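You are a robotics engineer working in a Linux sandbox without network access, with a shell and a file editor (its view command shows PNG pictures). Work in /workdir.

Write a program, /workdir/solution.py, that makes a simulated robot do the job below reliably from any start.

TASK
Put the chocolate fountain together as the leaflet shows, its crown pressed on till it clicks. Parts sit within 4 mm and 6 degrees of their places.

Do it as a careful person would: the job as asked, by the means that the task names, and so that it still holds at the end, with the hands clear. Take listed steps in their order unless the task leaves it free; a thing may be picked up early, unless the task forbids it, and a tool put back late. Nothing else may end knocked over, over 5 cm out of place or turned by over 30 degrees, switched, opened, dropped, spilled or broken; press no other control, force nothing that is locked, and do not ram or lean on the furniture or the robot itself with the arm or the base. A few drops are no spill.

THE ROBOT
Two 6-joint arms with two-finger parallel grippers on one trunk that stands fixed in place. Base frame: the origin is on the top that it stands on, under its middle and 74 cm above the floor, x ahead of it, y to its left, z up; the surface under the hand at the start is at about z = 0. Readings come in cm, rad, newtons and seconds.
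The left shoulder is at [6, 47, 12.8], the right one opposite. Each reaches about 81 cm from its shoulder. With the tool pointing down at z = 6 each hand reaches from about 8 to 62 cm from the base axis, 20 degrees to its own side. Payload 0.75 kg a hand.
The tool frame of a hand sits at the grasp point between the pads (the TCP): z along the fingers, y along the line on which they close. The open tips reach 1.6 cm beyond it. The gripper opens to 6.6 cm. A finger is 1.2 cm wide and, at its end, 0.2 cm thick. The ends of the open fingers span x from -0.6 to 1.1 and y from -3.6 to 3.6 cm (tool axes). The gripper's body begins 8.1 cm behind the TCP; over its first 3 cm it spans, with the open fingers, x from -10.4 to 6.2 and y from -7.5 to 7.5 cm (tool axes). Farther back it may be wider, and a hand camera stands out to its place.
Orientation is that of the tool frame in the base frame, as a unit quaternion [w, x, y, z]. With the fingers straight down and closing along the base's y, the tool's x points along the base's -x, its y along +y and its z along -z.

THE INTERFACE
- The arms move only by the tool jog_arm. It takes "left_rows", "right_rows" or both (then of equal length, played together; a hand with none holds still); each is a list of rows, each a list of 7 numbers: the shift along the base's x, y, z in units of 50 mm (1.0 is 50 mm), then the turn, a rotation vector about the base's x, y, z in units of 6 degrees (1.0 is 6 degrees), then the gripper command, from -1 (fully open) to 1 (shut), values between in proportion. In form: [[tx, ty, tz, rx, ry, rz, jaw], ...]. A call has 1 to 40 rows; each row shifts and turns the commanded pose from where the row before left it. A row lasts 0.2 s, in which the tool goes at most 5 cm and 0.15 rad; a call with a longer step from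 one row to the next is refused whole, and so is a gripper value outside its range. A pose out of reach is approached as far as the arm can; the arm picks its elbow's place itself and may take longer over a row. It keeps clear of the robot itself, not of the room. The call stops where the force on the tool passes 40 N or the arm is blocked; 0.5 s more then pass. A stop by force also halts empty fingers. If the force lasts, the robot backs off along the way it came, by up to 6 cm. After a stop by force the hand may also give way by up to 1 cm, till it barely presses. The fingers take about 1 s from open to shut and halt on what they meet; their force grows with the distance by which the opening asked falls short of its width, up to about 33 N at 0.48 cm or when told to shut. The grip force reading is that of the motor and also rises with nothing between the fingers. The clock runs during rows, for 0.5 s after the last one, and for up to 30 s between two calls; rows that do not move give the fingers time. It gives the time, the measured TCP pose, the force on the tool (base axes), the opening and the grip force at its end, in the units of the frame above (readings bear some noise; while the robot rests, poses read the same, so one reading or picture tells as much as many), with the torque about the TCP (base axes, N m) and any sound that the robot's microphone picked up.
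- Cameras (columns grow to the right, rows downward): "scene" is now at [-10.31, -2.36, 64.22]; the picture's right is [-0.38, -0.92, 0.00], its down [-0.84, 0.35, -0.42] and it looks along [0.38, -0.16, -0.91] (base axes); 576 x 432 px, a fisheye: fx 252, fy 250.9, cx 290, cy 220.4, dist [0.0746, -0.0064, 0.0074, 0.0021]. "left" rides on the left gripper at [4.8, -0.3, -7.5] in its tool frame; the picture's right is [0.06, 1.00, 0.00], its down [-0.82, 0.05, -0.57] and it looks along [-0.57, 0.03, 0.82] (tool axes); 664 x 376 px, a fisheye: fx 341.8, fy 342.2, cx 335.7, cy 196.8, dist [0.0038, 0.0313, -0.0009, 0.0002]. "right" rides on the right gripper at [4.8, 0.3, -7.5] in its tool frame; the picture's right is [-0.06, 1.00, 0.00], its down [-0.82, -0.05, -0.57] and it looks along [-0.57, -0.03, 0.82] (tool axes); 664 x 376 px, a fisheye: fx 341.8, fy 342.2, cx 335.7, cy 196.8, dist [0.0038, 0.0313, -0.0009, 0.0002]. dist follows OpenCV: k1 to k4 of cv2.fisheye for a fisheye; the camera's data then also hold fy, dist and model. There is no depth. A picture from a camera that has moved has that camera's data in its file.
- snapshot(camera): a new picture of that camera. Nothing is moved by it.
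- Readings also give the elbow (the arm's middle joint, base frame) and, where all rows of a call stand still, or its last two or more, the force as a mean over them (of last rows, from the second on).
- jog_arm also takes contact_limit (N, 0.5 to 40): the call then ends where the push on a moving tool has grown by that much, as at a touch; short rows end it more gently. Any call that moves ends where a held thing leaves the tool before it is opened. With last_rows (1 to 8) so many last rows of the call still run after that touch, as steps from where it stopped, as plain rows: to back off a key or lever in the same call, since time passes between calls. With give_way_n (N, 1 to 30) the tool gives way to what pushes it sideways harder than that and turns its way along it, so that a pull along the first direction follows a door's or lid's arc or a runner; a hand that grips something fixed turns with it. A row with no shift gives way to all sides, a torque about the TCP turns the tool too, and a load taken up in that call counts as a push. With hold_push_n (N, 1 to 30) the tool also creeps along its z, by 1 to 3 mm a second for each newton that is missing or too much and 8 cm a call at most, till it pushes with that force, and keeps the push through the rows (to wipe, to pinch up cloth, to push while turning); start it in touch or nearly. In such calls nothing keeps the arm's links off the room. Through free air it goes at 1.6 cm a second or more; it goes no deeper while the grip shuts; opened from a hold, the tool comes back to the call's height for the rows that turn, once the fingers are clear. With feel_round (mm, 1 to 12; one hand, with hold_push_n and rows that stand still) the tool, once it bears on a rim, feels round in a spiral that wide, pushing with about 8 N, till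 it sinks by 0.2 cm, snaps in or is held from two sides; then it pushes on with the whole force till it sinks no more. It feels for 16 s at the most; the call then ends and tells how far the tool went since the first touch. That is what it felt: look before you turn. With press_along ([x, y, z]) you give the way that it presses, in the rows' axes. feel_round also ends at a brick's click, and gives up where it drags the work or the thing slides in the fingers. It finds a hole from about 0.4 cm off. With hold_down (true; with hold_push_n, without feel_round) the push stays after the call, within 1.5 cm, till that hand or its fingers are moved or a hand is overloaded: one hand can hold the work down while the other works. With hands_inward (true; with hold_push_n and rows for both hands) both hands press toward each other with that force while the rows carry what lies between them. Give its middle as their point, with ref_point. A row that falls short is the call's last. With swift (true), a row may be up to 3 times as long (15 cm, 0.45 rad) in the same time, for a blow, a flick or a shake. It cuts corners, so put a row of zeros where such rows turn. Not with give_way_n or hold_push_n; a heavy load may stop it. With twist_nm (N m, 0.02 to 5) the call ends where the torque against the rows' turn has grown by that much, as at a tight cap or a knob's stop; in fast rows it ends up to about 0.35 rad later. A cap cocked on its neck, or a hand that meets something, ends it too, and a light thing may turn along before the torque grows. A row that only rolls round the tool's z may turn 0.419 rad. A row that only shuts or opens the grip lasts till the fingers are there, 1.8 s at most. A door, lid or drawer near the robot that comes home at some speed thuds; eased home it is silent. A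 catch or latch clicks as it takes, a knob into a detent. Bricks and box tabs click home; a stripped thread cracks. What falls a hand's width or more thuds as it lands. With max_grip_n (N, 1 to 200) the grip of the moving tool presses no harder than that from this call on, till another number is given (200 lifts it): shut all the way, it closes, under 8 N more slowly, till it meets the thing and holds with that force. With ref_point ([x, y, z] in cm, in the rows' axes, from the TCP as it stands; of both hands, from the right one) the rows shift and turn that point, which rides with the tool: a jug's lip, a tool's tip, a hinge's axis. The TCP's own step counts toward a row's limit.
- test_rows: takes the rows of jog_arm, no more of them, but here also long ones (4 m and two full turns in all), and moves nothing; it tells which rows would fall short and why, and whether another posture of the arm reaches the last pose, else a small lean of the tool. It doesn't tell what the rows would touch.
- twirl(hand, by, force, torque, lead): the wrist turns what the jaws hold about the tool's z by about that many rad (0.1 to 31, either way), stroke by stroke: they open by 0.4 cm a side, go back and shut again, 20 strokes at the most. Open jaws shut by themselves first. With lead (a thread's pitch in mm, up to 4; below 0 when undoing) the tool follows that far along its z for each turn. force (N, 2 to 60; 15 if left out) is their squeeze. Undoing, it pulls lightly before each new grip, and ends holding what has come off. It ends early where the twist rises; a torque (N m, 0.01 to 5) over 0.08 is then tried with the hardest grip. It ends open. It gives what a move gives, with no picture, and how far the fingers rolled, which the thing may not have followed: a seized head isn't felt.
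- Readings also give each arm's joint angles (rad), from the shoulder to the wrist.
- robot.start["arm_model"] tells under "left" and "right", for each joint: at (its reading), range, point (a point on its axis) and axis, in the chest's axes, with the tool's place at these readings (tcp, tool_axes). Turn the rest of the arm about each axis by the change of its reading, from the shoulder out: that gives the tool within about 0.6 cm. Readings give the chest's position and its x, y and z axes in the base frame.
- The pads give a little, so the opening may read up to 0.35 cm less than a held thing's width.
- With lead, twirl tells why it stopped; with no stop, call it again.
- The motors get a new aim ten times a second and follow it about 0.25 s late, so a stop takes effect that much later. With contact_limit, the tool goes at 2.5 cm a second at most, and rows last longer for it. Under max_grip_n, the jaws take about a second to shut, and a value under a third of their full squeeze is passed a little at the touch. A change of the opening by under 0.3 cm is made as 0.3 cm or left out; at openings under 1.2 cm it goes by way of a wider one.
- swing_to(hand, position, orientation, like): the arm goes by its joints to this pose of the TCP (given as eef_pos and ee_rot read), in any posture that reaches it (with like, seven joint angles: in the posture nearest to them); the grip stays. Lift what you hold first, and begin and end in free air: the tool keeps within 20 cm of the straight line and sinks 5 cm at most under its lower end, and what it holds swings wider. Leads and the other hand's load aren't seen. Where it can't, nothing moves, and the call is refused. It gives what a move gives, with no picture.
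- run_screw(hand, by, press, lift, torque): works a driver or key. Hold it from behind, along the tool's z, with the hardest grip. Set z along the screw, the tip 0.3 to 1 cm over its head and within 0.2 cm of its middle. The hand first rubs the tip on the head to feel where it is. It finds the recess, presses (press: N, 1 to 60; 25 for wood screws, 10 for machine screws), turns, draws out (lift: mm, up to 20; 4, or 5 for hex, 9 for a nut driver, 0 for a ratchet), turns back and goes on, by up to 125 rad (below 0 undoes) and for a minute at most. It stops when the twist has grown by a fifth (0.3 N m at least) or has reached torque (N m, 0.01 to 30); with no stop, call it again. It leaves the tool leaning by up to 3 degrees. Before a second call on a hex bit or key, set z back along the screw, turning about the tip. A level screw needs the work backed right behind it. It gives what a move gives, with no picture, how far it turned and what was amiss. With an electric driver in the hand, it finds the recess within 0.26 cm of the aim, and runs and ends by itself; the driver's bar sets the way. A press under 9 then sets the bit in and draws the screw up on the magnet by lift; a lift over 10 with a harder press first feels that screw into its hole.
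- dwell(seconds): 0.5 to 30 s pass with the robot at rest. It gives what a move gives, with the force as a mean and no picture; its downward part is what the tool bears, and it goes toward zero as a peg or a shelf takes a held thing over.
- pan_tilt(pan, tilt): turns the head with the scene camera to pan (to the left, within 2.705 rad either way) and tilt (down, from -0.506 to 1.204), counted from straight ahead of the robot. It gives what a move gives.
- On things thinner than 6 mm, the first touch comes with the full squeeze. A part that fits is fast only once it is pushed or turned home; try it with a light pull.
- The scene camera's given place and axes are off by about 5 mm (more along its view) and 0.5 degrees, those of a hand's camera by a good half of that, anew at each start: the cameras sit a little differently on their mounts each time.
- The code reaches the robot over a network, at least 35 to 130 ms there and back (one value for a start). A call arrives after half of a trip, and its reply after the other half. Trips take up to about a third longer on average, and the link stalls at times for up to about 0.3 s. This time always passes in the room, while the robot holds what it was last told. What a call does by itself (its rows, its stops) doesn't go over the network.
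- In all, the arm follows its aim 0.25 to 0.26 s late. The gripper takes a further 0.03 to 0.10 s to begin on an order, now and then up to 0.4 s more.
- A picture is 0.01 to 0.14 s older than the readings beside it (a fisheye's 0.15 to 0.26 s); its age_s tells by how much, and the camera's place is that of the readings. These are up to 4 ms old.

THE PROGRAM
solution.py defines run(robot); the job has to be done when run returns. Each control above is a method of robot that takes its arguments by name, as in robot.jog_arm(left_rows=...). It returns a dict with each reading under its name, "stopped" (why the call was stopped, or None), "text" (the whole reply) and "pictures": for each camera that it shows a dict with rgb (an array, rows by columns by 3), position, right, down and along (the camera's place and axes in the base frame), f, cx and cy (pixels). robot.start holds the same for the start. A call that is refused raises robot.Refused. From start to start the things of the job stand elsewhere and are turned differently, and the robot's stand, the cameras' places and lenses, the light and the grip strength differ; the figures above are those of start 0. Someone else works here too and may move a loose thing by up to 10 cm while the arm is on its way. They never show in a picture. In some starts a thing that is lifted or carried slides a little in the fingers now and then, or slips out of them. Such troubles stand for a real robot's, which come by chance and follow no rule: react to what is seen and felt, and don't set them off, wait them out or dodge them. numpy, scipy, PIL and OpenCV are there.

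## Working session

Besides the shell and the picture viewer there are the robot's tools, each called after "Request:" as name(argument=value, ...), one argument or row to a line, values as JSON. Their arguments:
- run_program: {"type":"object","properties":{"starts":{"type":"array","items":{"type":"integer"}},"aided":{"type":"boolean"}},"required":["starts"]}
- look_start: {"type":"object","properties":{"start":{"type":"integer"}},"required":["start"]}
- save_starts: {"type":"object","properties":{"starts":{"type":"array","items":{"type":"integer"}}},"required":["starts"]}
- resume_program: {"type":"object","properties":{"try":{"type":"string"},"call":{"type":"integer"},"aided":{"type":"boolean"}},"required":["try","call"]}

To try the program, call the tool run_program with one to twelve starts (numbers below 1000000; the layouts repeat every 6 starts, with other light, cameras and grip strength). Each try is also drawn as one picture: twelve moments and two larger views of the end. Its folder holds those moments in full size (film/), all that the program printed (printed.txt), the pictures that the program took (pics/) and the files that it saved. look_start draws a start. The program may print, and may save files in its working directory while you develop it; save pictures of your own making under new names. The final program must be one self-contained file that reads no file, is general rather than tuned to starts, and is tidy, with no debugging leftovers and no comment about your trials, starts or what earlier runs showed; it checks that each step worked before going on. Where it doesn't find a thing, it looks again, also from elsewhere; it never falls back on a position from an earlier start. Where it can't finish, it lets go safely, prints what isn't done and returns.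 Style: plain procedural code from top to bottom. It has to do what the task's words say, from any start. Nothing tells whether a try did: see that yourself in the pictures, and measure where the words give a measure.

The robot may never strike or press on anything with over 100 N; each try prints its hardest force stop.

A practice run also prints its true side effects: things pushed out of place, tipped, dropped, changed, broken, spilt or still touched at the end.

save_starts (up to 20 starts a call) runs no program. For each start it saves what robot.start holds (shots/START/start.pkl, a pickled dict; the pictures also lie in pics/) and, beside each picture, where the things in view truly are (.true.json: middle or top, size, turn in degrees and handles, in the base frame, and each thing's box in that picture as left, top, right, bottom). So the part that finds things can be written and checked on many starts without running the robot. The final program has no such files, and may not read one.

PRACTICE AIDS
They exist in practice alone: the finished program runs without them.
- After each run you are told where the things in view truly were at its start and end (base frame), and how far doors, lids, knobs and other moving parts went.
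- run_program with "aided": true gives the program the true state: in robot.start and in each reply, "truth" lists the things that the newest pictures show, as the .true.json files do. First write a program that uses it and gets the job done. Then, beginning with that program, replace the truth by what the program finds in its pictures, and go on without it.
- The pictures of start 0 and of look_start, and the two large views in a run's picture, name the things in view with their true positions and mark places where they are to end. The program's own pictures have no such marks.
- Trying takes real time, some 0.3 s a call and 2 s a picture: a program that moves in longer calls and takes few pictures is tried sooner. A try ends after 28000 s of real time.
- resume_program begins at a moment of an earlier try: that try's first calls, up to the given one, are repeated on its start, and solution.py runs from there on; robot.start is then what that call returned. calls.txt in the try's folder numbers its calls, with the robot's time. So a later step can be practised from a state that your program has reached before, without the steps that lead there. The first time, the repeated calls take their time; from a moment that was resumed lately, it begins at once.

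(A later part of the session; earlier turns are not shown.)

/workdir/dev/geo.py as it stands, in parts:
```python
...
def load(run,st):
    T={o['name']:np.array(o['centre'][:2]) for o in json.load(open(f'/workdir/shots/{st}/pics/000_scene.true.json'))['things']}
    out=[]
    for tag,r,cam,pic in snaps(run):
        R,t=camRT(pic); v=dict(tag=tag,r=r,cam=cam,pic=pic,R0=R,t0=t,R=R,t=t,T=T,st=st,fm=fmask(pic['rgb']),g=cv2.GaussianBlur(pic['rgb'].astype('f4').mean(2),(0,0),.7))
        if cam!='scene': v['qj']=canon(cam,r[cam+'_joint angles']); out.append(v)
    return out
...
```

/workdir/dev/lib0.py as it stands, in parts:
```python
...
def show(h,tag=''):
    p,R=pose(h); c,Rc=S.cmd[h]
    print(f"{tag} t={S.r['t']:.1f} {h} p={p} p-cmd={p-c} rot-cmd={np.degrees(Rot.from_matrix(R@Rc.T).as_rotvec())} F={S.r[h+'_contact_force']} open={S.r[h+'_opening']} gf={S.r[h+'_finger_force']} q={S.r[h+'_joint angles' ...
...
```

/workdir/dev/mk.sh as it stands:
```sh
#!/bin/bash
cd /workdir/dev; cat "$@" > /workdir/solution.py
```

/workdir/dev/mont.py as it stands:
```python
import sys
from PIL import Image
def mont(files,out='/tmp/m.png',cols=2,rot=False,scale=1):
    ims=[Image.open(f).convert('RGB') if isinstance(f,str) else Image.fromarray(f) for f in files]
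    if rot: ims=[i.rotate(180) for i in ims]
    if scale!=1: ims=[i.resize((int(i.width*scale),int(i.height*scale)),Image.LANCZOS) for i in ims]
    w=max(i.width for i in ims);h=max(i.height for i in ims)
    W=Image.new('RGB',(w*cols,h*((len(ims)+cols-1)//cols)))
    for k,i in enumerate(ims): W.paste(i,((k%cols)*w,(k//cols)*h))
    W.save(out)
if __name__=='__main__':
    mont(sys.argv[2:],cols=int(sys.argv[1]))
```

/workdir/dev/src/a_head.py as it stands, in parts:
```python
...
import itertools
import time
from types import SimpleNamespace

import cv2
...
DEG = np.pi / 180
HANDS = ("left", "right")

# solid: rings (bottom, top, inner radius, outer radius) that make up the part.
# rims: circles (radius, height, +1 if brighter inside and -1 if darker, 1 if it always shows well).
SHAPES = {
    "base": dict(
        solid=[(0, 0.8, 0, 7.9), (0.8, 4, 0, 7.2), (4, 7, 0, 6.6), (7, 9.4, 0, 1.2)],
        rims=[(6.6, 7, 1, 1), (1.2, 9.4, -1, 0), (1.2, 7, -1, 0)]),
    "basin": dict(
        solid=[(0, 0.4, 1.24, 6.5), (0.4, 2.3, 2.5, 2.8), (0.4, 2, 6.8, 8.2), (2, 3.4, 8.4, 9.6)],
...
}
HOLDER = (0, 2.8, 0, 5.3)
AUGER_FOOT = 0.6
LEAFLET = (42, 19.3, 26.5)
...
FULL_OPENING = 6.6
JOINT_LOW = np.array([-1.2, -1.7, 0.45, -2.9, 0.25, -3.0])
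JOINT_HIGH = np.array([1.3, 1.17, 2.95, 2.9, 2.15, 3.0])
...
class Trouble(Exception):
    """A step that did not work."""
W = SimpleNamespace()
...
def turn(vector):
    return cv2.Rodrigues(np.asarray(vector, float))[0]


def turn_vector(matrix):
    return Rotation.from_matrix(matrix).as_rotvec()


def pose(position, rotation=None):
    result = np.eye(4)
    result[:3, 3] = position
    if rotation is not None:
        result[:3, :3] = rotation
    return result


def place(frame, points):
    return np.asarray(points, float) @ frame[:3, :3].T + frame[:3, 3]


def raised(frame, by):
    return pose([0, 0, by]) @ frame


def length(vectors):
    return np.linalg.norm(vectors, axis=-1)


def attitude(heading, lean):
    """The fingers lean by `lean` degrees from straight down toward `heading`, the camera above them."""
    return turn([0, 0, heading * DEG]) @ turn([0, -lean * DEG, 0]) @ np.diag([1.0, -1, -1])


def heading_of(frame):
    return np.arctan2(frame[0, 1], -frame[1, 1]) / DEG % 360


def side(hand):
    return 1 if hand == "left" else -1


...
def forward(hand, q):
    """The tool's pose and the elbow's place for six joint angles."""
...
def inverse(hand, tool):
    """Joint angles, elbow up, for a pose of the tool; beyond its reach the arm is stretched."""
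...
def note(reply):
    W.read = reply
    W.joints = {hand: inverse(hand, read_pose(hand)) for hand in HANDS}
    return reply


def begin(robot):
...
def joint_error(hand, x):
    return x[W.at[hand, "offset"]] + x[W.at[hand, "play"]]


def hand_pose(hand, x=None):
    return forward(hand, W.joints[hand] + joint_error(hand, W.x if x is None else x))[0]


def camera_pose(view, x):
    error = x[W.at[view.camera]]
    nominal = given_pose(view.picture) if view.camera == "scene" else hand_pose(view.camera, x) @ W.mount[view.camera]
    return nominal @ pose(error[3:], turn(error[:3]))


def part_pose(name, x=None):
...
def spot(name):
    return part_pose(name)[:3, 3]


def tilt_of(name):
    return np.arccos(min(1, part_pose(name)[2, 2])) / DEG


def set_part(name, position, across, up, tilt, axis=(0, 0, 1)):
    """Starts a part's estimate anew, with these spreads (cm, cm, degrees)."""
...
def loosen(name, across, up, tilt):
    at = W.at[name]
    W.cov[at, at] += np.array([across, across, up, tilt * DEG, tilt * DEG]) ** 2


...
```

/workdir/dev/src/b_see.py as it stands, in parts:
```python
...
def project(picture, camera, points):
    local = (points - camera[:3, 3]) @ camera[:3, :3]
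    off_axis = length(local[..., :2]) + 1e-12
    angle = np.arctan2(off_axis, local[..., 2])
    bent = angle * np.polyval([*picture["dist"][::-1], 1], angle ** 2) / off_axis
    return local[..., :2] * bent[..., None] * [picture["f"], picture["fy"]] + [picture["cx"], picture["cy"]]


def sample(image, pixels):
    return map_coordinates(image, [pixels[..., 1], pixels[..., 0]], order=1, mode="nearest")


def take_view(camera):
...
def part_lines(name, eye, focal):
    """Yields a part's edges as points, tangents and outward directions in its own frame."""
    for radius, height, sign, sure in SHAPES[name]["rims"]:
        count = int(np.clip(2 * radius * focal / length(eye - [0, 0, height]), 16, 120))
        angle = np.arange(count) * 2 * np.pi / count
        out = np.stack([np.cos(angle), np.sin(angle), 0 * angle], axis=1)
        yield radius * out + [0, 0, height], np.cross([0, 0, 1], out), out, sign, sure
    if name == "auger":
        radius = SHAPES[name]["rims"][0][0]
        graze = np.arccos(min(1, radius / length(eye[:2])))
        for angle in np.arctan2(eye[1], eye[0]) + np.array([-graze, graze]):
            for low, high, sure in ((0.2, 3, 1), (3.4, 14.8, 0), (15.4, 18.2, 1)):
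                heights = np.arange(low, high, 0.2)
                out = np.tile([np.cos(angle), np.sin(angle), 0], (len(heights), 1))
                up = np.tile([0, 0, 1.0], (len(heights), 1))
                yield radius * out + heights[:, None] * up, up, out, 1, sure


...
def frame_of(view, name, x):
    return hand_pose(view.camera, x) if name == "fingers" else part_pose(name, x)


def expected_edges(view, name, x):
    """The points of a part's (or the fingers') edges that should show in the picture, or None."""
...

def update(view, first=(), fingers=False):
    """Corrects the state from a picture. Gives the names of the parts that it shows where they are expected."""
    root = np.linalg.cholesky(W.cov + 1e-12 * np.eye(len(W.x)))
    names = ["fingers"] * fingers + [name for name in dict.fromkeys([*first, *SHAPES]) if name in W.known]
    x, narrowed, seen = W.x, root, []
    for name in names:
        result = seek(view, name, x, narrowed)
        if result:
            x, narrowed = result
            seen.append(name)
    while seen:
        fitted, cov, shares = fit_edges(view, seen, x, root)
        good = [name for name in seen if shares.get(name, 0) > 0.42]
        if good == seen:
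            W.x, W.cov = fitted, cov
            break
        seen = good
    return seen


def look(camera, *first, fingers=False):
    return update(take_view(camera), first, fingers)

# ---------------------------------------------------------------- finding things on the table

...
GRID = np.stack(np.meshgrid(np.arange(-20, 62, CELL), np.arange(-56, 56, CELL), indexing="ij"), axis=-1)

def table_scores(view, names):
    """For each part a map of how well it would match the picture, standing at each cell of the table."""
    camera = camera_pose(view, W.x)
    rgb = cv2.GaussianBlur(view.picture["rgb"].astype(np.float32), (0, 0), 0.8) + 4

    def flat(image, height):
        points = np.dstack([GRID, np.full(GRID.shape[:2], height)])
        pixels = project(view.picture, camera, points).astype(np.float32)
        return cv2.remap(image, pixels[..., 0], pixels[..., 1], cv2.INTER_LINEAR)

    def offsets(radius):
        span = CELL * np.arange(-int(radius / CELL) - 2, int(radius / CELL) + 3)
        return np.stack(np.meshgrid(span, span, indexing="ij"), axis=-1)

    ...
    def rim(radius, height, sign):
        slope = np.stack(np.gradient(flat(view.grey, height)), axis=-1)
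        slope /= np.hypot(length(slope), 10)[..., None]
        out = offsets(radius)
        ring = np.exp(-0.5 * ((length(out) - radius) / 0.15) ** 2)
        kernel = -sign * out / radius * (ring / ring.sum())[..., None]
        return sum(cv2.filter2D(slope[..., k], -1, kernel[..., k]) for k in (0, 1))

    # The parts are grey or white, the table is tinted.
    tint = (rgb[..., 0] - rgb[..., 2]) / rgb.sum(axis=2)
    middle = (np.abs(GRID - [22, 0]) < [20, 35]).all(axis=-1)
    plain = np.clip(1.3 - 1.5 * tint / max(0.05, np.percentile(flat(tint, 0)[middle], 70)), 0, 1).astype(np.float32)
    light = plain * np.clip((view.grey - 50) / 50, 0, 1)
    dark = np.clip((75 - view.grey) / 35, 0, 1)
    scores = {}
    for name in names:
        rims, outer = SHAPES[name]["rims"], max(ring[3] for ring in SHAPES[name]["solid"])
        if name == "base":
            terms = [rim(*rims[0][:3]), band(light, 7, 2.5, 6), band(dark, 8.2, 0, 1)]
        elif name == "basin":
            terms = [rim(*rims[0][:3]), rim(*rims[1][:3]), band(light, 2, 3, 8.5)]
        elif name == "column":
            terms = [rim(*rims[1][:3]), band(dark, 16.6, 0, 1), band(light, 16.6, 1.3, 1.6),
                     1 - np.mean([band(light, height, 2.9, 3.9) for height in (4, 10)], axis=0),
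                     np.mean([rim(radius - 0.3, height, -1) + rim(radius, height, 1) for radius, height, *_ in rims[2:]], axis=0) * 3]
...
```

View /tmp/m.png

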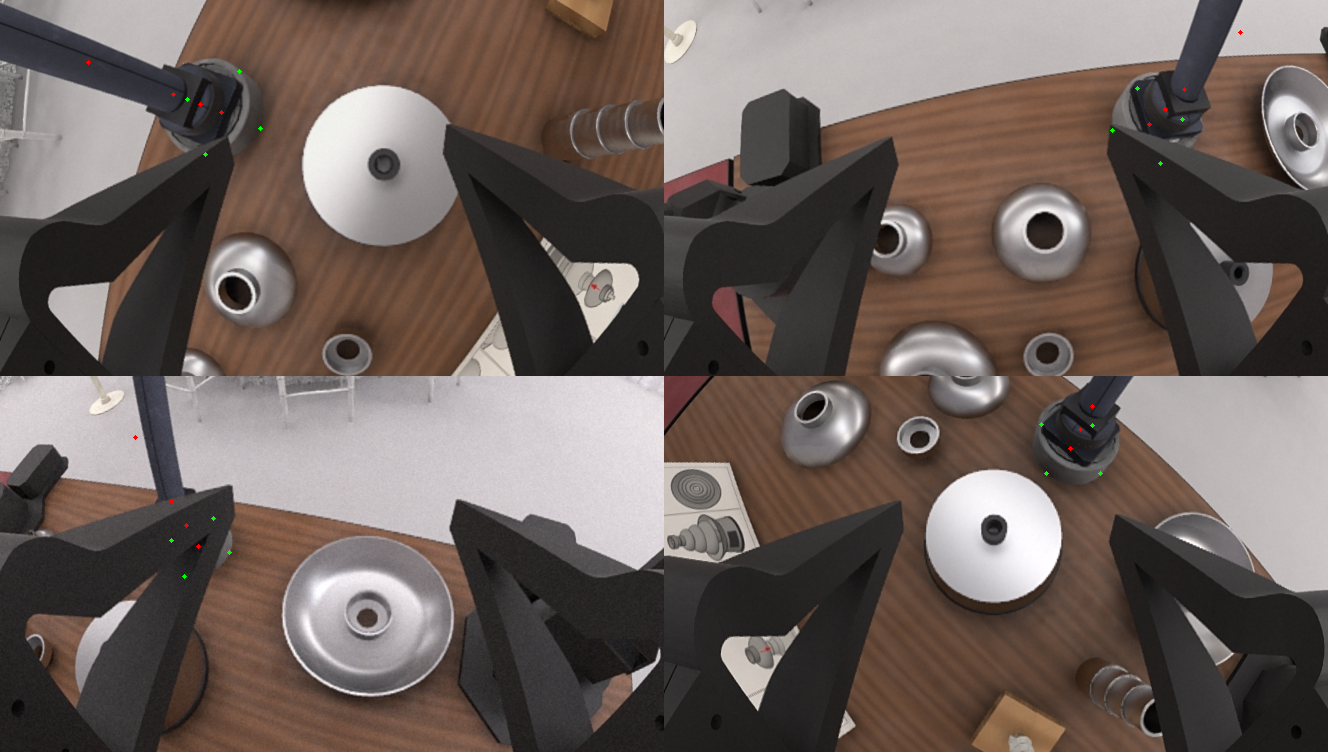

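```bash
cd /workdir/dev; cat > src/c_move.py <<'EOF'
# ---------------------------------------------------------------- room to move
# A body is an upright ring (x, y, bottom, top, inner radius, outer radius) with a padding all round.

def balls(centres, radii):
    centres = np.asarray(centres, float)
    return np.column_stack([centres, centres[:, 2], 0 * centres[:, :2], np.broadcast_to(radii, len(centres))])


def part_bodies(name, frame):
    rings = np.array(SHAPES[name]["solid"], float)
    middles = place(frame, rings[:, :2].mean(axis=1)[:, None] * [0, 0, 1])
    return np.column_stack([middles[:, :2], frame[2, 3] + rings[:, :2], rings[:, 2:], np.zeros(len(rings))])


def hand_bodies(hand, tool):
    """Balls that cover the arm from the elbow on; the first six are the fingers."""
    half = W.read[hand + "_opening"] / 2
    own = np.array([(x, sign * (half + y), z, radius) for x, y, z, radius in FINGER_BALLS for sign in (-1, 1)] + HAND_BALLS)
    wrist, elbow = place(tool, [0, 0, -20]), forward(hand, inverse(hand, tool))[1]
    return np.vstack([balls(place(tool, own[:, :3]), own[:, 3]), balls(np.linspace(wrist, elbow, 7)[1:], 3)])


def obstacles(hand, names):
    other = HANDS[hand == "left"]
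    bodies = [hand_bodies(other, hand_pose(other)), ROBOT_BODIES, *W.furniture.values()]
    return np.vstack(bodies + [part_bodies(name, part_pose(name)) for name in names])


def gap(moving, fixed):
    apart = length(moving[:, None, :2] - fixed[:, :2])
    across = np.maximum(apart - fixed[:, 5], fixed[:, 4] - apart) - moving[:, None, 5]
    upward = np.maximum(moving[:, None, 2] - fixed[:, 3], fixed[:, 2] - moving[:, None, 3])
    return (np.hypot(across.clip(0), upward.clip(0)) - moving[:, None, 6] - fixed[:, 6]).min(initial=99)


def room(hand, tools, near=()):
    """The free space round the arm and its load at each pose. Fingers and load may touch the parts in `near`."""
    standing = W.known - {name for name, (holder, _) in W.held.items() if holder == hand}
    everything, far = obstacles(hand, standing), obstacles(hand, standing - set(near))
    loads = {name: np.linalg.inv(hand_pose(hand)) @ part_pose(name) for name in W.known - standing}
    result = []
    for tool in tools:
        bodies = hand_bodies(hand, tool)
        front = np.vstack([bodies[:6]] + [part_bodies(name, tool @ frame) * [1, 1, 1, 1, 0, 1, 1] for name, frame in loads.items()])
        lowest = bodies[6:] if near else np.vstack([front, bodies])
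        result.append(min(gap(front, far), gap(bodies[6:], everything), (lowest[:, 2] - lowest[:, 6]).min()))
    return np.array(result)


def slack(hand, tool):
    """How far the joints are from their limits, in rad."""
    q = inverse(hand, tool) - joint_error(hand, W.x)
    q[0] *= -side(hand)
    return min((q - JOINT_LOW).min(), (JOINT_HIGH - q).min())


def spread_out(keys, step):
    """Poses along the straight lines through the keys. Each key comes twice, so that the arm catches up."""
    poses = [keys[0]]
    for start, end in zip(keys, keys[1:]):
        shift, spin = end[:3, 3] - start[:3, 3], turn_vector(end[:3, :3] @ start[:3, :3].T)
        count = int(np.ceil(max(length(shift), 30 * length(spin)) / step - 1e-6))
        poses += [pose(start[:3, 3] + shift * k / count, turn(spin * k / count) @ start[:3, :3]) for k in range(1, count + 1)]
        poses += [end] * (count > 0)
    return poses


def ways(hand, goal):
    """Yields key poses of clear ways to the goal: up, across (perhaps by a stop on the way) and down."""
    start = hand_pose(hand)
    least = min(0, slack(hand, start) - 0.02)
    halfway = turn(turn_vector(goal[:3, :3] @ start[:3, :3].T) / 2) @ start[:3, :3]
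    middle = (start[:2, 3] + goal[:2, 3]) / 2
    stops = [[], [(start[:2, 3], goal[:3, :3])], [(goal[:2, 3], start[:3, :3])]]
    stops += [[(middle + shift, halfway)] for shift in ([8, 0], [-8, 0], [0, 10 * side(hand)], [12, 12 * side(hand)])]
    heights = np.arange(max(start[2, 3], goal[2, 3]), 50, 4)
    routes = [[start, goal]] + [
        [start] + [pose([*xy, height], rotation) for xy, rotation in
                   [(start[:2, 3], start[:3, :3]), *stop, (goal[:2, 3], goal[:3, :3])]] + [goal]
        for stop in stops for height in heights]
    tight = []
    for keys in routes:
        poses = spread_out(keys, 2.5)
        if all(slack(hand, tool) > least for tool in poses):
            space = room(hand, poses)
            ends = [space[k].clip(0) + 0.3 * length(np.array(poses)[:, :3, 3] - poses[k][:3, 3]) for k in (0, -1)]
            spare = (space - np.minimum(3, np.minimum(*ends))).min()
            if spare > -0.05:
                yield keys
            elif spare > -2 and space.min() > min(0.3, space[0] - 0.05):
                tight.append((-spare, len(tight), keys))
    yield from (keys for *_, keys in sorted(tight))


# ---------------------------------------------------------------- moving

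def rows_along(hand, tools):
    """The rows that take the hand through these true poses."""
    poses = [forward(hand, inverse(hand, tool) - joint_error(hand, W.x))[0] for tool in tools]
    return [[*((end[:3, 3] - start[:3, 3]) / 5).tolist(),
             *(turn_vector(end[:3, :3] @ start[:3, :3].T) / (6 * DEG)).tolist(), W.jaw[hand]]
            for start, end in zip(poses, poses[1:])]


def play(hand, rows, **options):
    for first in range(0, len(rows), 40):
        reply = note(W.robot.jog_arm(**{hand + "_rows": rows[first:first + 40]}, **options))
        if reply["stopped"]:
            raise Trouble(f"the {hand} arm was stopped: {reply['stopped']}")


def follow(hand, keys, step=None):
    loaded = any(holder == hand for holder, _ in W.held.values())
    play(hand, rows_along(hand, spread_out([hand_pose(hand), *keys], step or (2.5 if loaded else 4))))


def shift_by(hand, shift, step=None):
    follow(hand, [pose(shift) @ hand_pose(hand)], step)


def set_jaw(hand, jaw):
    W.jaw[hand] = float(jaw)
    play(hand, [[0, 0, 0, 0, 0, 0, W.jaw[hand]]] * 2)


def allowed(hand, keys):
    try:
        return "every row is in reach" in W.robot.test_rows(**{hand + "_rows": rows_along(hand, keys)})["text"]
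    except W.robot.Refused:
        return False


def go_best(hand, options, near=()):
    """Of the options (cost, poses), goes to the first pose of the best one whose poses are all clear and in reach."""
    rated = []
    for cost, poses in options:
        margin = min(slack(hand, tool) for tool in poses)
        space = room(hand, spread_out(poses, 3), near).min() if margin > 0 else 0
        if space > 0.2:
            rated.append((cost - min(space, 3) - 5 * min(margin, 0.3), len(rated), poses))
    for *_, poses in sorted(rated)[:20]:
        for keys in itertools.islice(ways(hand, poses[0]), 2):
            if allowed(hand, keys + poses[1:]):
                log('go', hand, poses[0][:3, 3], 'heading %.0f lean %.0f' % (heading_of(poses[0]), np.degrees(np.arccos(-poses[0][2, 2]))), 'room %.1f slack %.2f' % (room(hand, poses, near).min(), min(slack(hand, p) for p in poses)), 'keys', len(keys), 'top %.0f' % max(k[2, 3] for k in keys), 'way room %.1f' % room(hand, spread_out(keys, 2)).min())  #dev
                follow(hand, keys[1:])
                return poses
    raise Trouble(f"the {hand} hand finds no clear way")


def park(hand):
    if length(hand_pose(hand)[:2, 3] - [PARK[0], PARK[1] * side(hand)]) > 5:
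        go_best(hand, [(lean / 20, [pose(PARK * [1, side(hand), 1], attitude(180, lean))]) for lean in (0, 20)])


def view_from(hand, point, distance, lean, heading):
    """Points the hand's camera at a point, as nearly from this distance and in this attitude as there is room for."""
    options = []
    for farther, leaning, turned in itertools.product((0, 5, 10), (0, -10, 10), range(-60, 61, 15)):
        rotation = attitude(heading + turned, lean + leaning)
        camera = pose([0, 0, 0], rotation) @ W.mount[hand]
        tool = pose(point - place(camera, [0, 0, distance + farther]), rotation)
        options.append((farther / 4 + abs(leaning) / 8 + abs(turned) / 20, [tool]))
    go_best(hand, options)


def miss(hand, goal, point):
    """How far a point of the tool is from its goal, and the turn that is missing."""
    now = hand_pose(hand)
    return place(goal, point) - place(now, point), turn_vector(goal[:3, :3] @ now[:3, :3].T)


def steer(hand, point, shift, spin):
    """Shifts a point of the tool and turns the tool about it."""
    now = hand_pose(hand)
    rotation = turn(spin * (length(spin) > 0.3 * DEG)) @ now[:3, :3]
    follow(hand, [pose(place(now, point) + shift - rotation @ point, rotation)], 1.5)


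def settle(hand, goal, point, within):
    """The joints are soft and stick, so the command is corrected till the readings show the goal."""
    for _ in range(10):
        shift, spin = miss(hand, goal, point)
        if length(shift[:2]) < within and abs(shift[2]) < 0.25 and length(spin) < 0.7 * DEG:
            return
        steer(hand, point, 0.8 * shift, 0.8 * spin)
    log('settle left', *miss(hand, goal, point))  #dev


def descend(hand, goal, point, step):
    """Goes down to the goal in steps, keeping to the upright line through it. False if something is in the way."""
    owed = 0
    for _ in range(80):
        shift, spin = miss(hand, goal, point)
        log('   down', shift, np.degrees(spin), 'owed %.2f' % owed, 'F', W.read[hand + '_contact_force'])  #dev
        if shift[2] > -0.06:
            return True
        if owed > 0.85:
            break
        drop = np.clip(-0.8 * shift[2], 0.15, step if owed < 0.3 else 0.3)
        steer(hand, point, [*(0.7 * shift[:2]), -drop], 0.6 * spin)
        owed = max(0, 0.85 * owed + drop - (miss(hand, goal, point)[0][2] - shift[2]))
    shift_by(hand, [0, 0, owed])
    return False


EOF
cat > src/d_find.py <<'EOF'
def stand(name, xy, spread):
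    set_part(name, [*xy, AUGER_FOOT * (name == "auger")], spread, 0.02, 0.2)


def find(view, names, around=None):
    """Looks for these parts all over the table in a picture. Gives those that it doesn't show."""
    W.known -= set(names)
    scores, missing = table_scores(view, names), []
    for name in (name for name in SEARCH_ORDER if name in names):
        score = scores[name]
        for other in W.known - set(W.held):
            score[length(GRID - spot(other)[:2]) < 0.9 * (footprint(name) + footprint(other))] = 0
        if around is not None:
            score[length(GRID - around) > 20] = 0
        for _ in range(4):
            xy = GRID.reshape(-1, 2)[score.argmax()]
            if score.max() < LEAST_SCORE.get(name, 0.6):
                break
            stand(name, xy, 1.2)
            if name == "auger" and view.camera == "scene" or name in update(view, [name], only=True):
                log('found', name, spot(name), 'score %.2f' % score.max())  #dev
                break
            W.known.remove(name)
            score[length(GRID - xy) < 2] = 0
        missing += [name] * (name not in W.known)
    if "auger" in names and "auger" in W.known:
        W.furniture["holder"] = np.array([[*spot("auger")[:2], *HOLDER, 0]])
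    return missing


def find_leaflet(view):
    """The leaflet stands like a tent. Its front is pale, with the table before it and beside it."""
    width, depth, height = LEAFLET

    def front(across, up):
        across, up = (grid.ravel() for grid in np.meshgrid(across, up))
        return np.column_stack([depth / 2 * (up / height - 1), across, up])

    across, ends = np.linspace(-0.47, 0.47, 12) * width, np.array([-1, 1]) * width / 2
    inside = np.vstack([front(across, [0.8, 8, height - 1]), front(0.96 * ends, [2, 4, 6, 9])])
    outside = np.vstack([front(across, [-1]), front(1.05 * ends, [1, 3, 5])])
    plain = plainness(view)
    pale, camera = plain * np.clip((view.grey - 50) / 50, 0, 1), camera_pose(view, W.x)
    middles = np.array(list(itertools.product(np.arange(30, 65.0), np.arange(-50, 50, 1.5), [0])))
    best = (0, None)
    for yaw in np.arange(-40, 41, 2.5) * DEG:
        rotation = turn([0, 0, yaw])
        score = sum(sample(image, project(view.picture, camera, middles[:, None] + points @ rotation.T)).mean(axis=1)
                    for image, points in ((pale, inside), (1 - plain, outside))) / 2
        best = max(best, (score.max(), pose(middles[score.argmax()], rotation)), key=lambda one: one[0])
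    log('leaflet %.2f' % best[0], best[1][:2, 3], np.degrees(turn_vector(best[1][:3, :3]))[2])  #dev
    if best[0] > 0.65:
        face = front(np.linspace(*ends, 15), np.linspace(0.5, height, 10))
        W.furniture["leaflet"] = balls(place(best[1], np.vstack([face, face * [-1, 1, 1]])), 1.2)


def search(names):
    """Finds parts on the table: with the head's camera, turned if need be, and then with the hands' cameras."""
    for pan in (0, 0.5, -0.5):
        note(W.robot.pan_tilt(pan=pan, tilt=1.2))
        view = take_view("scene")
        update(view)
        names = find(view, names)
        if "leaflet" not in W.furniture:
            find_leaflet(view)
        if not names and "leaflet" in W.furniture:
            return
    for hand, (x, y) in itertools.product(HANDS, ((10, 25), (28, 20), (15, 5))):
        if names:
            view_from(hand, np.array([x, y * side(hand), 0]), 42, 30, 180 + 30 * side(hand))
            view = take_view(hand)
            update(view)
            names = find(view, names)
            park(hand)
    if names:
        raise Trouble("not found: " + ", ".join(names))


def calibrate(hand):
    """Views of the parts from several sides show the errors of the joints and of the camera's mount."""
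    own = [name for name in STEPS if STEPS[name].hand == hand]
    views = [("base", 36, 30, 45), ("base", 28, 55, 70), (own[1], 30, 20, 0), (own[0], 28, 45, 20), ("base", 26, 20, 25)]
    good = 0
    for name, distance, lean, turned in views + views[::-1]:
        view_from(hand, spot(name) + [0, 0, 4], distance, lean, 180 + turned * side(hand))
        good += len(look(hand, name, fingers=good < 2)) > 1
        if good == len(views):
            return
    raise Trouble(f"the {hand} camera doesn't show the parts")


EOF
python3 - <<'EOF'
import re
a=open('src/a_head.py').read()
a=a.replace('''JOINT_LOW =''','''# Balls (x, y, z, radius) that cover a finger and the rest of the gripper, in the tool frame.
FINGER_BALLS = [(0.3, 0, 1, 0.6), (0, 0.6, -2, 1.6), (0, 1.2, -5, 2.8)]
HAND_BALLS = [(0, y, -8.8, 2.3) for y in (-6, -3, 0, 3, 6)] + [(0, 0, z, 3.4) for z in (-12, -16, -20)] + [
    (-8.7, -1, -11.8, 2.1), (-8.7, 1, -11.8, 2.1), (-6, 0, -12.8, 2.2), (5, -1, -8.6, 1.2), (5, 1, -8.6, 1.2)]
# The mast's foot and pole and the arms' feet, as bodies (see below).
ROBOT_BODIES = np.array([(0, 0, 0, 10, 0, 4.5, 0), (6, 47, 0, 14, 0, 5, 0), (6, -47, 0, 14, 0, 5, 0)]
                        + [((10 - z) / 5, 0, z, z + 10, 0, 2.8, 0) for z in range(10, 60, 10)])
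GRIP_POINT = np.array([0.25, 0, 0.6])
PARK = np.array([24, 50, 33])
# The first joint counts toward the robot's middle.
JOINT_LOW =''')
a=a.replace('''HOLDER = (0''','''SEARCH_ORDER = ("base", "basin", "large tier", "medium tier", "small tier", "column", "crown", "auger")
LEAST_SCORE = {"column": 0.45, "crown": 0.45, "basin": 0.5, "auger": 0.75}

# In the leaflet's order. grip: height on the part at which it is taken, width: its width there,
# leans: how the hand may lean, best first. The rest are heights of the part's origin over that of the
# part it goes onto: clear: above everything, gates: where it enters a close fit, seat: home.
STEPS = {
    "basin": Step("left", 1.7, 5.6, (35, 25), "base", clear=11.5, gates=[9.4], seat=7),
    "column": Step("left", 15.3, 3.16, (58, 50, 66), "basin", clear=5.5, gates=[2.4], seat=0.4),
    "auger": Step("left", 17.8, 0.9, (55, 47, 63), "column", clear=18.4, gates=[13.4], seat=-0.4),
    "large tier": Step("right", 4.2, 5, (55, 51), "column", clear=20, gates=[13.5, 6.8], seat=3),
    "medium tier": Step("right", 3.8, 4.5, (47, 53, 40), "column", clear=20, gates=[13.9, 10.6], seat=7.2),
    "small tier": Step("right", 3.4, 4, (45, 50, 38), "column", clear=20, gates=[14.3], seat=11),
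    "crown": Step("right", 2.1, 5.2, (35, 42, 27), "column", clear=20, gates=[16.6], seat=15.5),
}
HOLDER = (0''')
a=a.replace('''HANDS = ("left", "right")
''','''HANDS = ("left", "right")
Step = namedtuple("Step", "hand grip width leans onto clear gates seat")
''').replace('import time\n','import time\nfrom collections import namedtuple\n')
a=a.replace('''def tilt_of(name):''','''def footprint(name):
    return max(ring[3] for ring in SHAPES[name]["solid"])


def tilt_of(name):''')
open('src/a_head.py','w').write(a)
b=open('src/b_see.py').read()
i=b.index('# ---------------------------------------------------------------- finding things')
tail=b[i:]; b=b[:i]
b=b.replace('''((0.2, 3, 1), (3.4, 14.8, 0), (15.4, 18.2, 1))''','''((0.2, 2.6, 1), (15.6, 18.2, 1))''')
b=b.replace('''def update(view, first=(), fingers=False):''','''def update(view, first=(), fingers=False, only=False):''')
b=b.replace('''    names = ["fingers"] * fingers + [name for name in dict.fromkeys([*first, *SHAPES]) if name in W.known]
''','''    usable = W.known - ({"auger"} if view.camera == "scene" else set())
    names = ["fingers"] * fingers + [name for name in dict.fromkeys([*first, *SHAPES]) if name in usable][:1 if only else None]
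''')
b=b.replace('''    return seen


def look''','''    dev_view(view, first, seen, names)  #dev
    return seen


def look''')
tail=tail.replace('''    rgb = cv2.GaussianBlur(view.picture["rgb"].astype(np.float32), (0, 0), 0.8) + 4

''','''
''').replace('''    # The parts are grey or white, the table is tinted.
    tint = (rgb[..., 0] - rgb[..., 2]) / rgb.sum(axis=2)
    middle = (np.abs(GRID - [22, 0]) < [20, 35]).all(axis=-1)
    plain = np.clip(1.3 - 1.5 * tint / max(0.05, np.percentile(flat(tint, 0)[middle], 70)), 0, 1).astype(np.float32)
''','''    plain = plainness(view)
''').replace('''def table_scores''','''def plainness(view):
    """1 where the picture is grey or white, as the parts are, and 0 where it is tinted like the table."""
    rgb = cv2.GaussianBlur(view.picture["rgb"].astype(np.float32), (0, 0), 0.8) + 4
    tint = (rgb[..., 0] - rgb[..., 2]) / rgb.sum(axis=2)
    table = np.array(list(itertools.product(np.arange(2, 42.0), np.arange(-35, 35.0), [0])))
    pixels = project(view.picture, camera_pose(view, W.x), table)
    pixels = pixels[((pixels > 0) & (pixels < tint.shape[::-1])).all(axis=1)]
    usual = np.percentile(sample(tint, pixels), 75) if len(pixels) else 0
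    return np.clip(1.3 - 1.5 * tint / max(0.05, usual), 0, 1).astype(np.float32)


def table_scores''').replace('''max(ring[3] for ring in SHAPES[name]["solid"])''','footprint(name)')
open('src/b_see.py','w').write(b)
d=open('src/d_find.py').read()
open('src/d_find.py','w').write(tail+d)
EOF
cat > off.py <<'EOF'
import pickle,json,sys,glob
for f in sorted(glob.glob('/workdir/dev/src/[a-e]_*.py')): exec(open(f).read())
from mont import mont
np.set_printoptions(precision=2, suppress=True, linewidth=200)
time.sleep=lambda s:None
def log(*a): print(*a)
def dev_view(*a): pass
TN={'base':'fountain base','basin':'fountain basin','column':'fountain column','crown':'fountain crown'}
class Fake:
    def __init__(s,start): s.start=start; s.pics=start['pictures']
    def snapshot(s,camera): return {'pictures':{camera:s.pics[camera]}}
def truth(st,key='centre'): 
    T={o['name']:np.array(o[key]) for o in json.load(open(f'/workdir/shots/{st%6}/pics/000_scene.true.json'))['things']}
    return {n:T[TN.get(n,n)] for n in list(SHAPES)+['leaflet']}
EOF
cat > t1.py <<'EOF'
exec(open('off.py').read())
def log(*a):
    if a[0].startswith('leaf'): print(*a,end=' ')
for st in range(20):
    begin(Fake(pickle.load(open(f'/workdir/shots/{st}/start.pkl','rb')))); t0=time.time()
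    v=take_view('scene'); T=truth(st)
    m=find(v,list(SHAPES)); t1=time.time(); find_leaflet(v)
    print(T['leaflet'][:2],truth(st,'yaw')['leaflet']+90,st,m,' '.join('%s %.1f'%(n[:3],length((spot(n)-T[n])[:2])) for n in SHAPES if n in W.known),round(t1-t0,1),round(time.time()-t1,1))
EOF
python3 t1.py
```

```text
leaflet 0.96 [ 46. -17.] -7.499999999999999 [ 45.3 -17.4] -6.0 0 [] bas 0.7 bas 0.5 col 0.5 aug 0.1 lar 1.0 med 0.8 sma 1.0 cro 0.8 1.1 0.4
leaflet 0.99 [ 49.  -18.5] -14.999999999999998 [ 50.5 -18.6] -15.0 1 [] bas 1.1 bas 1.1 col 1.4 aug 1.2 lar 1.1 med 1.0 sma 0.9 cro 1.1 1.1 0.4
leaflet 0.96 [ 44.  -18.5] -4.999999999999999 [ 44.  -19.6] -7.0 2 [] bas 0.4 bas 0.3 col 0.2 aug 29.9 lar 0.5 med 0.5 sma 0.5 cro 0.5 1.1 0.4
leaflet 1.00 [ 48. -20.] -14.999999999999998 [ 47.6 -19.3] -15.0 3 [] bas 0.8 bas 0.9 col 0.9 aug 0.6 lar 0.8 med 0.8 sma 0.9 cro 0.8 1.1 0.4
leaflet 0.96 [ 46.  -27.5] 0.0 [ 46.2 -28.4] -1.0 4 [] bas 0.5 bas 0.3 col 0.5 aug 0.6 lar 0.7 med 0.5 sma 0.7 cro 0.6 1.2 0.4
leaflet 0.99 [ 50.  -21.5] -17.500000000000004 [ 49.5 -21.4] -17.0 5 [] bas 0.2 bas 0.4 col 0.3 aug 0.4 lar 0.4 med 0.4 sma 0.4 cro 0.3 1.2 0.5
leaflet 0.93 [ 46. -17.] -7.499999999999999 [ 45.3 -17.4] -6.0 6 ['auger'] bas 0.9 bas 1.2 col 48.7 lar 0.4 med 0.7 sma 0.5 cro 0.6 1.2 0.5
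leaflet 0.99 [ 51.  -18.5] -14.999999999999998 [ 50.5 -18.6] -15.0 7 [] bas 0.1 bas 0.3 col 0.4 aug 0.5 lar 0.3 med 0.2 sma 0.2 cro 0.1 1.3 0.5
leaflet 0.95 [ 44.  -18.5] -4.999999999999999 [ 44.  -19.6] -7.0 8 [] bas 0.3 bas 0.1 col 0.1 aug 0.6 lar 0.5 med 0.5 sma 0.4 cro 0.4 1.2 0.5
leaflet 0.98 [ 48. -20.] -14.999999999999998 [ 47.6 -19.3] -15.0 9 [] bas 0.2 bas 0.3 col 0.2 aug 0.2 lar 0.3 med 0.3 sma 0.3 cro 0.3 1.2 0.4
leaflet 0.91 [ 46.  -27.5] -2.5 [ 46.2 -28.4] -1.0 10 [] bas 0.3 bas 0.2 col 0.4 aug 1.9 lar 0.2 med 0.2 sma 0.2 cro 0.3 1.2 0.5
leaflet 0.96 [ 50.  -21.5] -17.500000000000004 [ 49.5 -21.4] -17.0 11 [] bas 0.1 bas 0.3 col 0.3 aug 69.9 lar 0.2 med 0.2 sma 0.2 cro 0.2 1.3 0.4
leaflet 0.96 [ 47. -17.] -7.499999999999999 [ 45.3 -17.4] -6.0 12 [] bas 1.2 bas 1.1 col 0.9 aug 0.9 lar 1.4 med 1.3 sma 1.4 cro 1.3 1.2 0.4
leaflet 0.97 [ 51.  -18.5] -17.500000000000004 [ 50.5 -18.6] -15.0 13 [] bas 1.0 bas 1.1 col 0.9 aug 1.3 lar 1.1 med 1.1 sma 1.2 cro 1.1 1.1 0.4
leaflet 0.98 [ 44. -20.] -7.499999999999999 [ 44.  -19.6] -7.0 14 [] bas 0.2 bas 0.4 col 0.4 aug 0.8 lar 0.4 med 0.1 sma 0.2 cro 0.2 1.1 0.4
leaflet 0.98 [ 48.  -18.5] -14.999999999999998 [ 47.6 -19.3] -15.0 15 [] bas 0.2 bas 0.2 col 0.2 aug 0.2 lar 0.5 med 0.5 sma 0.5 cro 0.4 1.0 0.4
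leaflet 0.98 [ 46.  -27.5] 0.0 [ 46.2 -28.4] -1.0 16 [] bas 0.4 bas 0.3 col 0.5 aug 0.5 lar 0.4 med 0.4 sma 0.4 cro 0.4 1.0 0.4
leaflet 0.98 [ 50.  -21.5] -17.500000000000004 [ 49.5 -21.4] -17.0 17 [] bas 0.0 bas 0.2 col 0.2 aug 0.2 lar 0.2 med 0.1 sma 0.1 cro 0.0 1.0 0.4
leaflet 0.98 [ 45. -17.] -4.999999999999999 [ 45.3 -17.4] -6.0 18 [] bas 0.3 bas 0.1 col 0.3 aug 0.4 lar 0.5 med 0.3 sma 0.5 cro 0.4 1.2 0.5
leaflet 0.98 [ 51.  -18.5] -14.999999999999998 [ 50.5 -18.6] -15.0 19 [] bas 0.9 bas 1.0 col 0.7 aug 1.3 lar 0.7 med 0.8 sma 0.7 cro 0.8 1.2 0.5
```

```bash
cd /workdir/dev; cat > src/e_job.py <<'EOF'
# ---------------------------------------------------------------- taking a part

def grip_pose(name, rotation):
    return pose(place(part_pose(name), [0, 0, STEPS[name].grip]) - rotation @ GRIP_POINT, rotation)


def can_fit(name, lean):
    """Whether the hand reaches the part's place with this lean."""
    step = STEPS[name]
    return any(all(slack(step.hand, pose(spot(step.onto) + [0, 0, height + step.grip], attitude(heading, lean))) > 0.03
                   for height in (step.clear + 1.5, step.seat)) for heading in range(0, 360, 8))


def holds(name):
    return -0.6 < W.read[STEPS[name].hand + "_opening"] - STEPS[name].width < 0.35


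def see(hand, *names):
    """Looks till all these parts show, allowing more each time for their having shifted."""
    for _ in range(3):
        missing = set(names) - set(look(hand, *names))
        if not missing:
            return
        for name in missing:
            loosen(name, 0.4, 0.4 * (name in W.held), 3 * (name in W.held))
    raise Trouble(f"the {missing.pop()} is not where it should be")


def pick(name):
    step = STEPS[name]
    hand = step.hand
    options = []
    for rank, lean in enumerate(lean for lean in step.leans if can_fit(name, lean)):
        for heading in range(0, 360, 8):
            tool = grip_pose(name, attitude(heading, lean))
            options.append((0.7 * rank + abs(heading - 180 - 30 * side(hand)) / 90, [raised(tool, 7), tool]))
    rotation = go_best(hand, options, near=[name])[1][:3, :3]
    loosen(name, 0.3, 0, 0)
    see(hand, name)
    shift_by(hand, miss(hand, raised(grip_pose(name, rotation), 3), GRIP_POINT)[0], 1.5)
    settle(hand, raised(grip_pose(name, rotation), 2.8), GRIP_POINT, 0.12)
    loosen(name, 0.1, 0, 0)
    see(hand, name)
    if not descend(hand, grip_pose(name, rotation), GRIP_POINT, 0.6):
        raise Trouble(f"something is in the way of the fingers at the {name}")
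    see(hand, name)
    settle(hand, grip_pose(name, rotation), GRIP_POINT, 0.12)
    set_jaw(hand, 1)
    log('gripped', W.read[hand + '_opening'], W.read[hand + '_finger_force'], miss(hand, grip_pose(name, rotation), GRIP_POINT))  #dev
    if not holds(name):
        raise Trouble(f"the fingers missed the {name}")
    W.held[name] = hand, np.linalg.inv(hand_pose(hand)) @ part_pose(name)
    set_part(name, [0, 0, 0], 0.15, 0.1, 1)
    shift_by(hand, [0, 0, 4.5], 0.8)
    look_at_load(name)


def look_at_load(name, *others):
    """Measures anew how the part sits in the fingers, since it may have slid."""
    if not holds(name):
        raise Trouble(f"the {name} has slipped out")
    loosen(name, 0.1, 0.15, 1)
    see(STEPS[name].hand, name, *others)


# ---------------------------------------------------------------- fitting a part

def carrying(name, heading, height):
    """The tool's pose that holds the part upright, this high on the axis of the part that it goes onto."""
    step = STEPS[name]
    tool = np.linalg.inv(part_pose(name)) @ hand_pose(step.hand)
    target = place(part_pose(step.onto), [0, 0, height])
    return pose(target, turn([0, 0, (heading - heading_of(tool)) * DEG])) @ tool


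def lead_point(name):
    """The point of the part that enters first, in the tool frame."""
    return place(np.linalg.inv(hand_pose(STEPS[name].hand)) @ part_pose(name), [0, 0, STEPS[name].grip * ("tier" in name)])


def watch_auger(heading):
    """The auger's flights hide its tip from the hand that holds it, so the other hand looks, from two sides."""
    hand, helper = STEPS["auger"].hand, HANDS[STEPS["auger"].hand == "left"]
    loosen("auger", 0.05, 0.05, 1.5)
    for turned in (30, 85):
        view_from(helper, place(part_pose("column"), [0, 0, STEPS["auger"].clear]), 19, 85, 180 + turned * side(helper))
        see(helper, "column", "auger")
    settle(hand, carrying("auger", heading, STEPS["auger"].clear - 0.5), lead_point("auger"), 0.06)
    see(helper, "column", "auger")


def lower(name, heading, height, stride):
    return descend(STEPS[name].hand, carrying(name, heading, height), lead_point(name), stride)


def pass_gate(name, heading, gate):
    step = STEPS[name]
    if not lower(name, heading, gate + 0.8, 0.8):
        raise Trouble(f"the {name} catches on its way down")
    for _ in range(3):
        if name != "auger":
            loosen(name, 0.03, 0.03, 0.3)
            loosen(step.onto, 0.03, 0, 0.1)
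            look(step.hand, name, step.onto)
        settle(step.hand, carrying(name, heading, gate + 0.6), lead_point(name), 0.05)
        if lower(name, heading, max(gate - 0.8, step.seat + 0.5), 0.3):
            return
        log('caught', height_over(name))  #dev
        shift_by(step.hand, [0, 0, 1], 0.5)
    raise Trouble(f"the {name} doesn't go in")


def height_over(name):
    return spot(name)[2] - spot(STEPS[name].onto)[2]


def let_go(name):
    hand = STEPS[name].hand
    frame = part_pose(name)
    del W.held[name]
    set_part(name, frame[:3, 3], 0.3, 0.3, 1.5)
    set_jaw(hand, -1)
    shift_by(hand, [0, 0, 6], 1)


def put(name):
    step = STEPS[name]
    hand = step.hand
    options = [(abs(heading - 180 - 65 * side(hand)) / 40, [carrying(name, heading, step.clear + 1.5), carrying(name, heading, step.seat)])
               for heading in range(0, 360, 8)]
    heading = heading_of(go_best(hand, options, near=W.built)[0])
    settle(hand, carrying(name, heading, step.clear), lead_point(name), 0.15)
    loosen(step.onto, 0.15, 0, 0)
    look_at_load(name, step.onto)
    settle(hand, carrying(name, heading, step.clear - 0.3), lead_point(name), 0.1)
    if name == "auger":
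        watch_auger(heading)
    for gate in step.gates:
        pass_gate(name, heading, gate)
    if name == "auger":
        park(HANDS[hand == "left"])
    lower(name, heading, step.seat + (0.25 if name == "auger" else 0), 0.8)
    log('lowered', height_over(name))  #dev
    if name == "crown":
        press_crown()
    let_go(name)
    see(hand, name)
    log('placed', height_over(name), spot(name) - spot('base'), tilt_of(name))  #dev
    W.built.append(name)


def press_crown():
    hand = STEPS["crown"].hand
    for force in (10, 20, 30):
        play(hand, [[0, 0, 0, 0, 0, 0, 1.0]] * 10, hold_push_n=force, press_along=[0, 0, -1])
        log('press', force, height_over('crown'), W.read['text'])  #dev
        if "click" in W.read["text"]:
            return


def clear_view():
    """Lifts both hands and takes them to the sides, out of the head camera's view of the table."""
    for hand in HANDS:
        start = hand_pose(hand)
        follow(hand, [raised(start, max(0, PARK[2] - start[2, 3])), pose(PARK * [1, side(hand), 1], attitude(180, 0))])


def run(robot):
    begin(robot)
    if not dev_resume():  #dev
      clear_view()
      search(list(SHAPES))
      for hand in HANDS[::-1]:
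        calibrate(hand)
        park(hand) if hand == "right" else None
      W.built.append("base")
    for name, step in STEPS.items():
        if name in W.built: continue
        dev_checkpoint(name)  #dev
        park(HANDS[step.hand == "left"])
        pick(name)
        put(name)
    park("right")
EOF
cat > src/z_dev.py <<'EOF'


# ================= development only
import pickle, traceback, os
np.set_printoptions(precision=2, suppress=True, linewidth=200)
TN = {'base': 'fountain base', 'basin': 'fountain basin', 'column': 'fountain column', 'crown': 'fountain crown'}
D = SimpleNamespace(calls=0, truth={}, views=[], out=open('log.txt', 'w'), checks={}, last=None)
RESUME = None
def log(*a):
    print(D.calls, *[round(v, 2) if isinstance(v, float) else v for v in a], file=D.out, flush=True)
class Proxy:
    def __init__(s, robot): s.r = robot; s.start = robot.start; s.Refused = robot.Refused
    def __getattr__(s, k):
        def call(**kw):
            D.calls += 1
            try: r = getattr(s.r, k)(**kw)
            except s.r.Refused as e:
                log('REFUSED', k, e); raise
            if k == 'snapshot': D.truth = {o['name']: o for o in r.get('truth', [])}
            odd = [l for l in r.get('text', '').split('\n') if any(w in l for w in ('out of reach', 'sound', 'heard', 'click', 'thud', 'short', 'left the'))]
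            if r.get('stopped') or odd: log('  !!', k, r.get('stopped'), str(odd)[:300])
            return r
        return call
def dev_state():
    return pickle.loads(pickle.dumps({k: ({a: b for a, b in v.items() if a != 'pictures'} if k == 'read' else v) for k, v in vars(W).items() if k != 'robot'}))
_take = take_view
def take_view(camera):
    v = _take(camera); D.last = dev_state(); return v
def true_origin(name):
    o = D.truth.get(TN.get(name, name))
    if o: return np.array([*o['centre']]), o['tilt']
def dev_view(view, first, seen, names):
    im = view.picture['rgb'].copy(); big = cv2.resize(im, None, fx=2, fy=2, interpolation=cv2.INTER_CUBIC)
    for n in names:
        e = expected_edges(view, n, W.x)
        if e is None: continue
        for p in project(view.picture, camera_pose(view, W.x), place(frame_of(view, n, W.x), e.points))[::2]:
            cv2.circle(big, tuple((2 * p + 0.5).round().astype(int).tolist()), 1, (0, 255, 0) if n in seen else (255, 0, 0), -1)
    cv2.imwrite('v%04d.jpg' % D.calls, big[..., ::-1], [1, 80])
    pickle.dump(dict(state=D.last, camera=view.camera, first=first, truth=D.truth, picture={**view.picture, 'rgb': cv2.imencode('.png', im)[1]}), open('v%04d.pkl' % D.calls, 'wb'))
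    errs = []
    for n in first:
        t = true_origin(n)
        if t is not None and n in W.known:
            errs.append('%s d=%s tilt %.1f/%s' % (n[:5], place(part_pose(n), [0, 0, SHAPES[n]['solid'][-1][1] / 2 if n != 'basin' else 1.7]) - t[0], tilt_of(n), t[1]))
    log('look', view.camera, [s[:5] for s in seen], *errs, 'MISSING %s' % [n for n in first if n not in seen] if set(first) - set(seen) else '')
def dev_checkpoint(name):
    log('=====', name, 't=%.0f' % W.read['t']); pickle.dump((D.calls, dev_state()), open('check_%s.pkl' % name.split()[0], 'wb'))
def dev_resume():
    if RESUME:
        D.calls, state = pickle.loads(RESUME); read = W.read; vars(W).update(state)
        if 'left_eef_pos' in read: note(read)
        return True
_run = run
def run(robot):
    try: _run(Proxy(robot))
    except Exception:
        log(traceback.format_exc()); print(traceback.format_exc()[-600:])
    log('end t=%.0f' % W.read['t'])
EOF
cat > mk.py <<'EOF'
#!/usr/bin/env python3
"""mk.py dev [checkpoint.pkl] | final"""
import sys,glob,re,pickle
src=''.join(open(f).read() for f in sorted(glob.glob('/workdir/dev/src/[a-y]_*.py')))
if sys.argv[1]=='final':
    src=''.join(l for l in src.splitlines(True) if not l.rstrip().endswith('#dev'))
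else:
    src+=open('/workdir/dev/src/z_dev.py').read()
    if len(sys.argv)>2:
        b=open(sys.argv[2],'rb').read(); print('resume at call',pickle.loads(b)[0]); src=src.replace('RESUME = None','RESUME = %r'%b)
compile(src,'solution.py','exec'); open('/workdir/solution.py','w').write(src)
EOF
chmod +x mk.py; ./mk.py dev; rm -f G.pkl ba.pkl views.pkl; df -h /workdir | tail -1
```

```text
/dev/vda        252G  1.8G   80G   3% /
```

Request:
run_program(
  starts=[0],
  aided=true,
)

```text
start 0: the program ran to its end; ended at 76 s after 63 calls; force stops 0; side effects: ft basin is still touched; picture: runs/008_start0/film.png
truly, at the start (base frame, cm): fountain base middle [18.3, 1.1, 4.7], turned -94.0 degrees; fountain basin middle [4.6, 24.9, 1.7], turned -102.0 degrees; fountain column middle [35.3, 12.1, 8.3], turned -75.0 degrees; auger middle [32.6, 29.9, 9.8], turned -91.0 degrees; large tier middle [24.4, -31.0, 2.3], turned -91.0 degrees; medium tier middle [10.0, -16.1, 2.1], turned -85.0 degrees; small tier middle [7.8, -32.5, 1.9], turned -119.0 degrees; fountain crown middle [23.1, -18.0, 1.4], turned -88.0 degrees; leaflet middle [45.3, -17.4, 13.3], turned -96.0 degrees; auger holder middle [32.6, 29.9, 1.4], turned -92.0 degrees
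truly, at the end (base frame, cm): fountain base middle [18.3, 1.1, 4.7], turned -94.0 degrees; fountain basin middle [18.2, 1.0, 13.1], turned -70.0 degrees; fountain column middle [35.3, 12.1, 8.3], turned -75.0 degrees; auger middle [32.6, 29.9, 9.8], turned -91.0 degrees; large tier middle [24.4, -31.0, 2.3], turned -91.0 degrees; medium tier middle [10.0, -16.1, 2.1], turned -85.0 degrees; small tier middle [7.8, -32.5, 1.9], turned -119.0 degrees; fountain crown middle [23.1, -18.0, 1.4], turned -88.0 degrees; leaflet middle [45.3, -17.4, 13.3], turned -96.0 degrees; auger holder middle [32.6, 29.9, 1.4], turned -92.0 degrees; taper candle middle [19.9, -84.0, 7.0], turned -90.0 degrees; taper candle middle [14.1, -84.0, 7.0], turned -90.0 degrees
Traceback (most recent call last):
  File "solution.py", line 1092, in run
    try: _run(Proxy(robot))
         ~~~~^^^^^^^^^^^^^^
  File "solution.py", line 1035, in run
    put(name)
    ~~~^^^^^^
  File "solution.py", line 987, in put
    look_at_load(name, step.onto)
    ~~~~~~~~~~~~^^^^^^^^^^^^^^^^^
  File "solution.py", line 916, in look_at_load
    see(STEPS[name].hand, name, *others)
    ~~~^^^^^^^^^^^^^^^^^^^^^^^^^^^^^^^^^
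  File "solution.py", line 879, in see
    raise Trouble(f"the {missing.pop()} is not where it should be")
<run_path>.Trouble: the base is not where it should be
```

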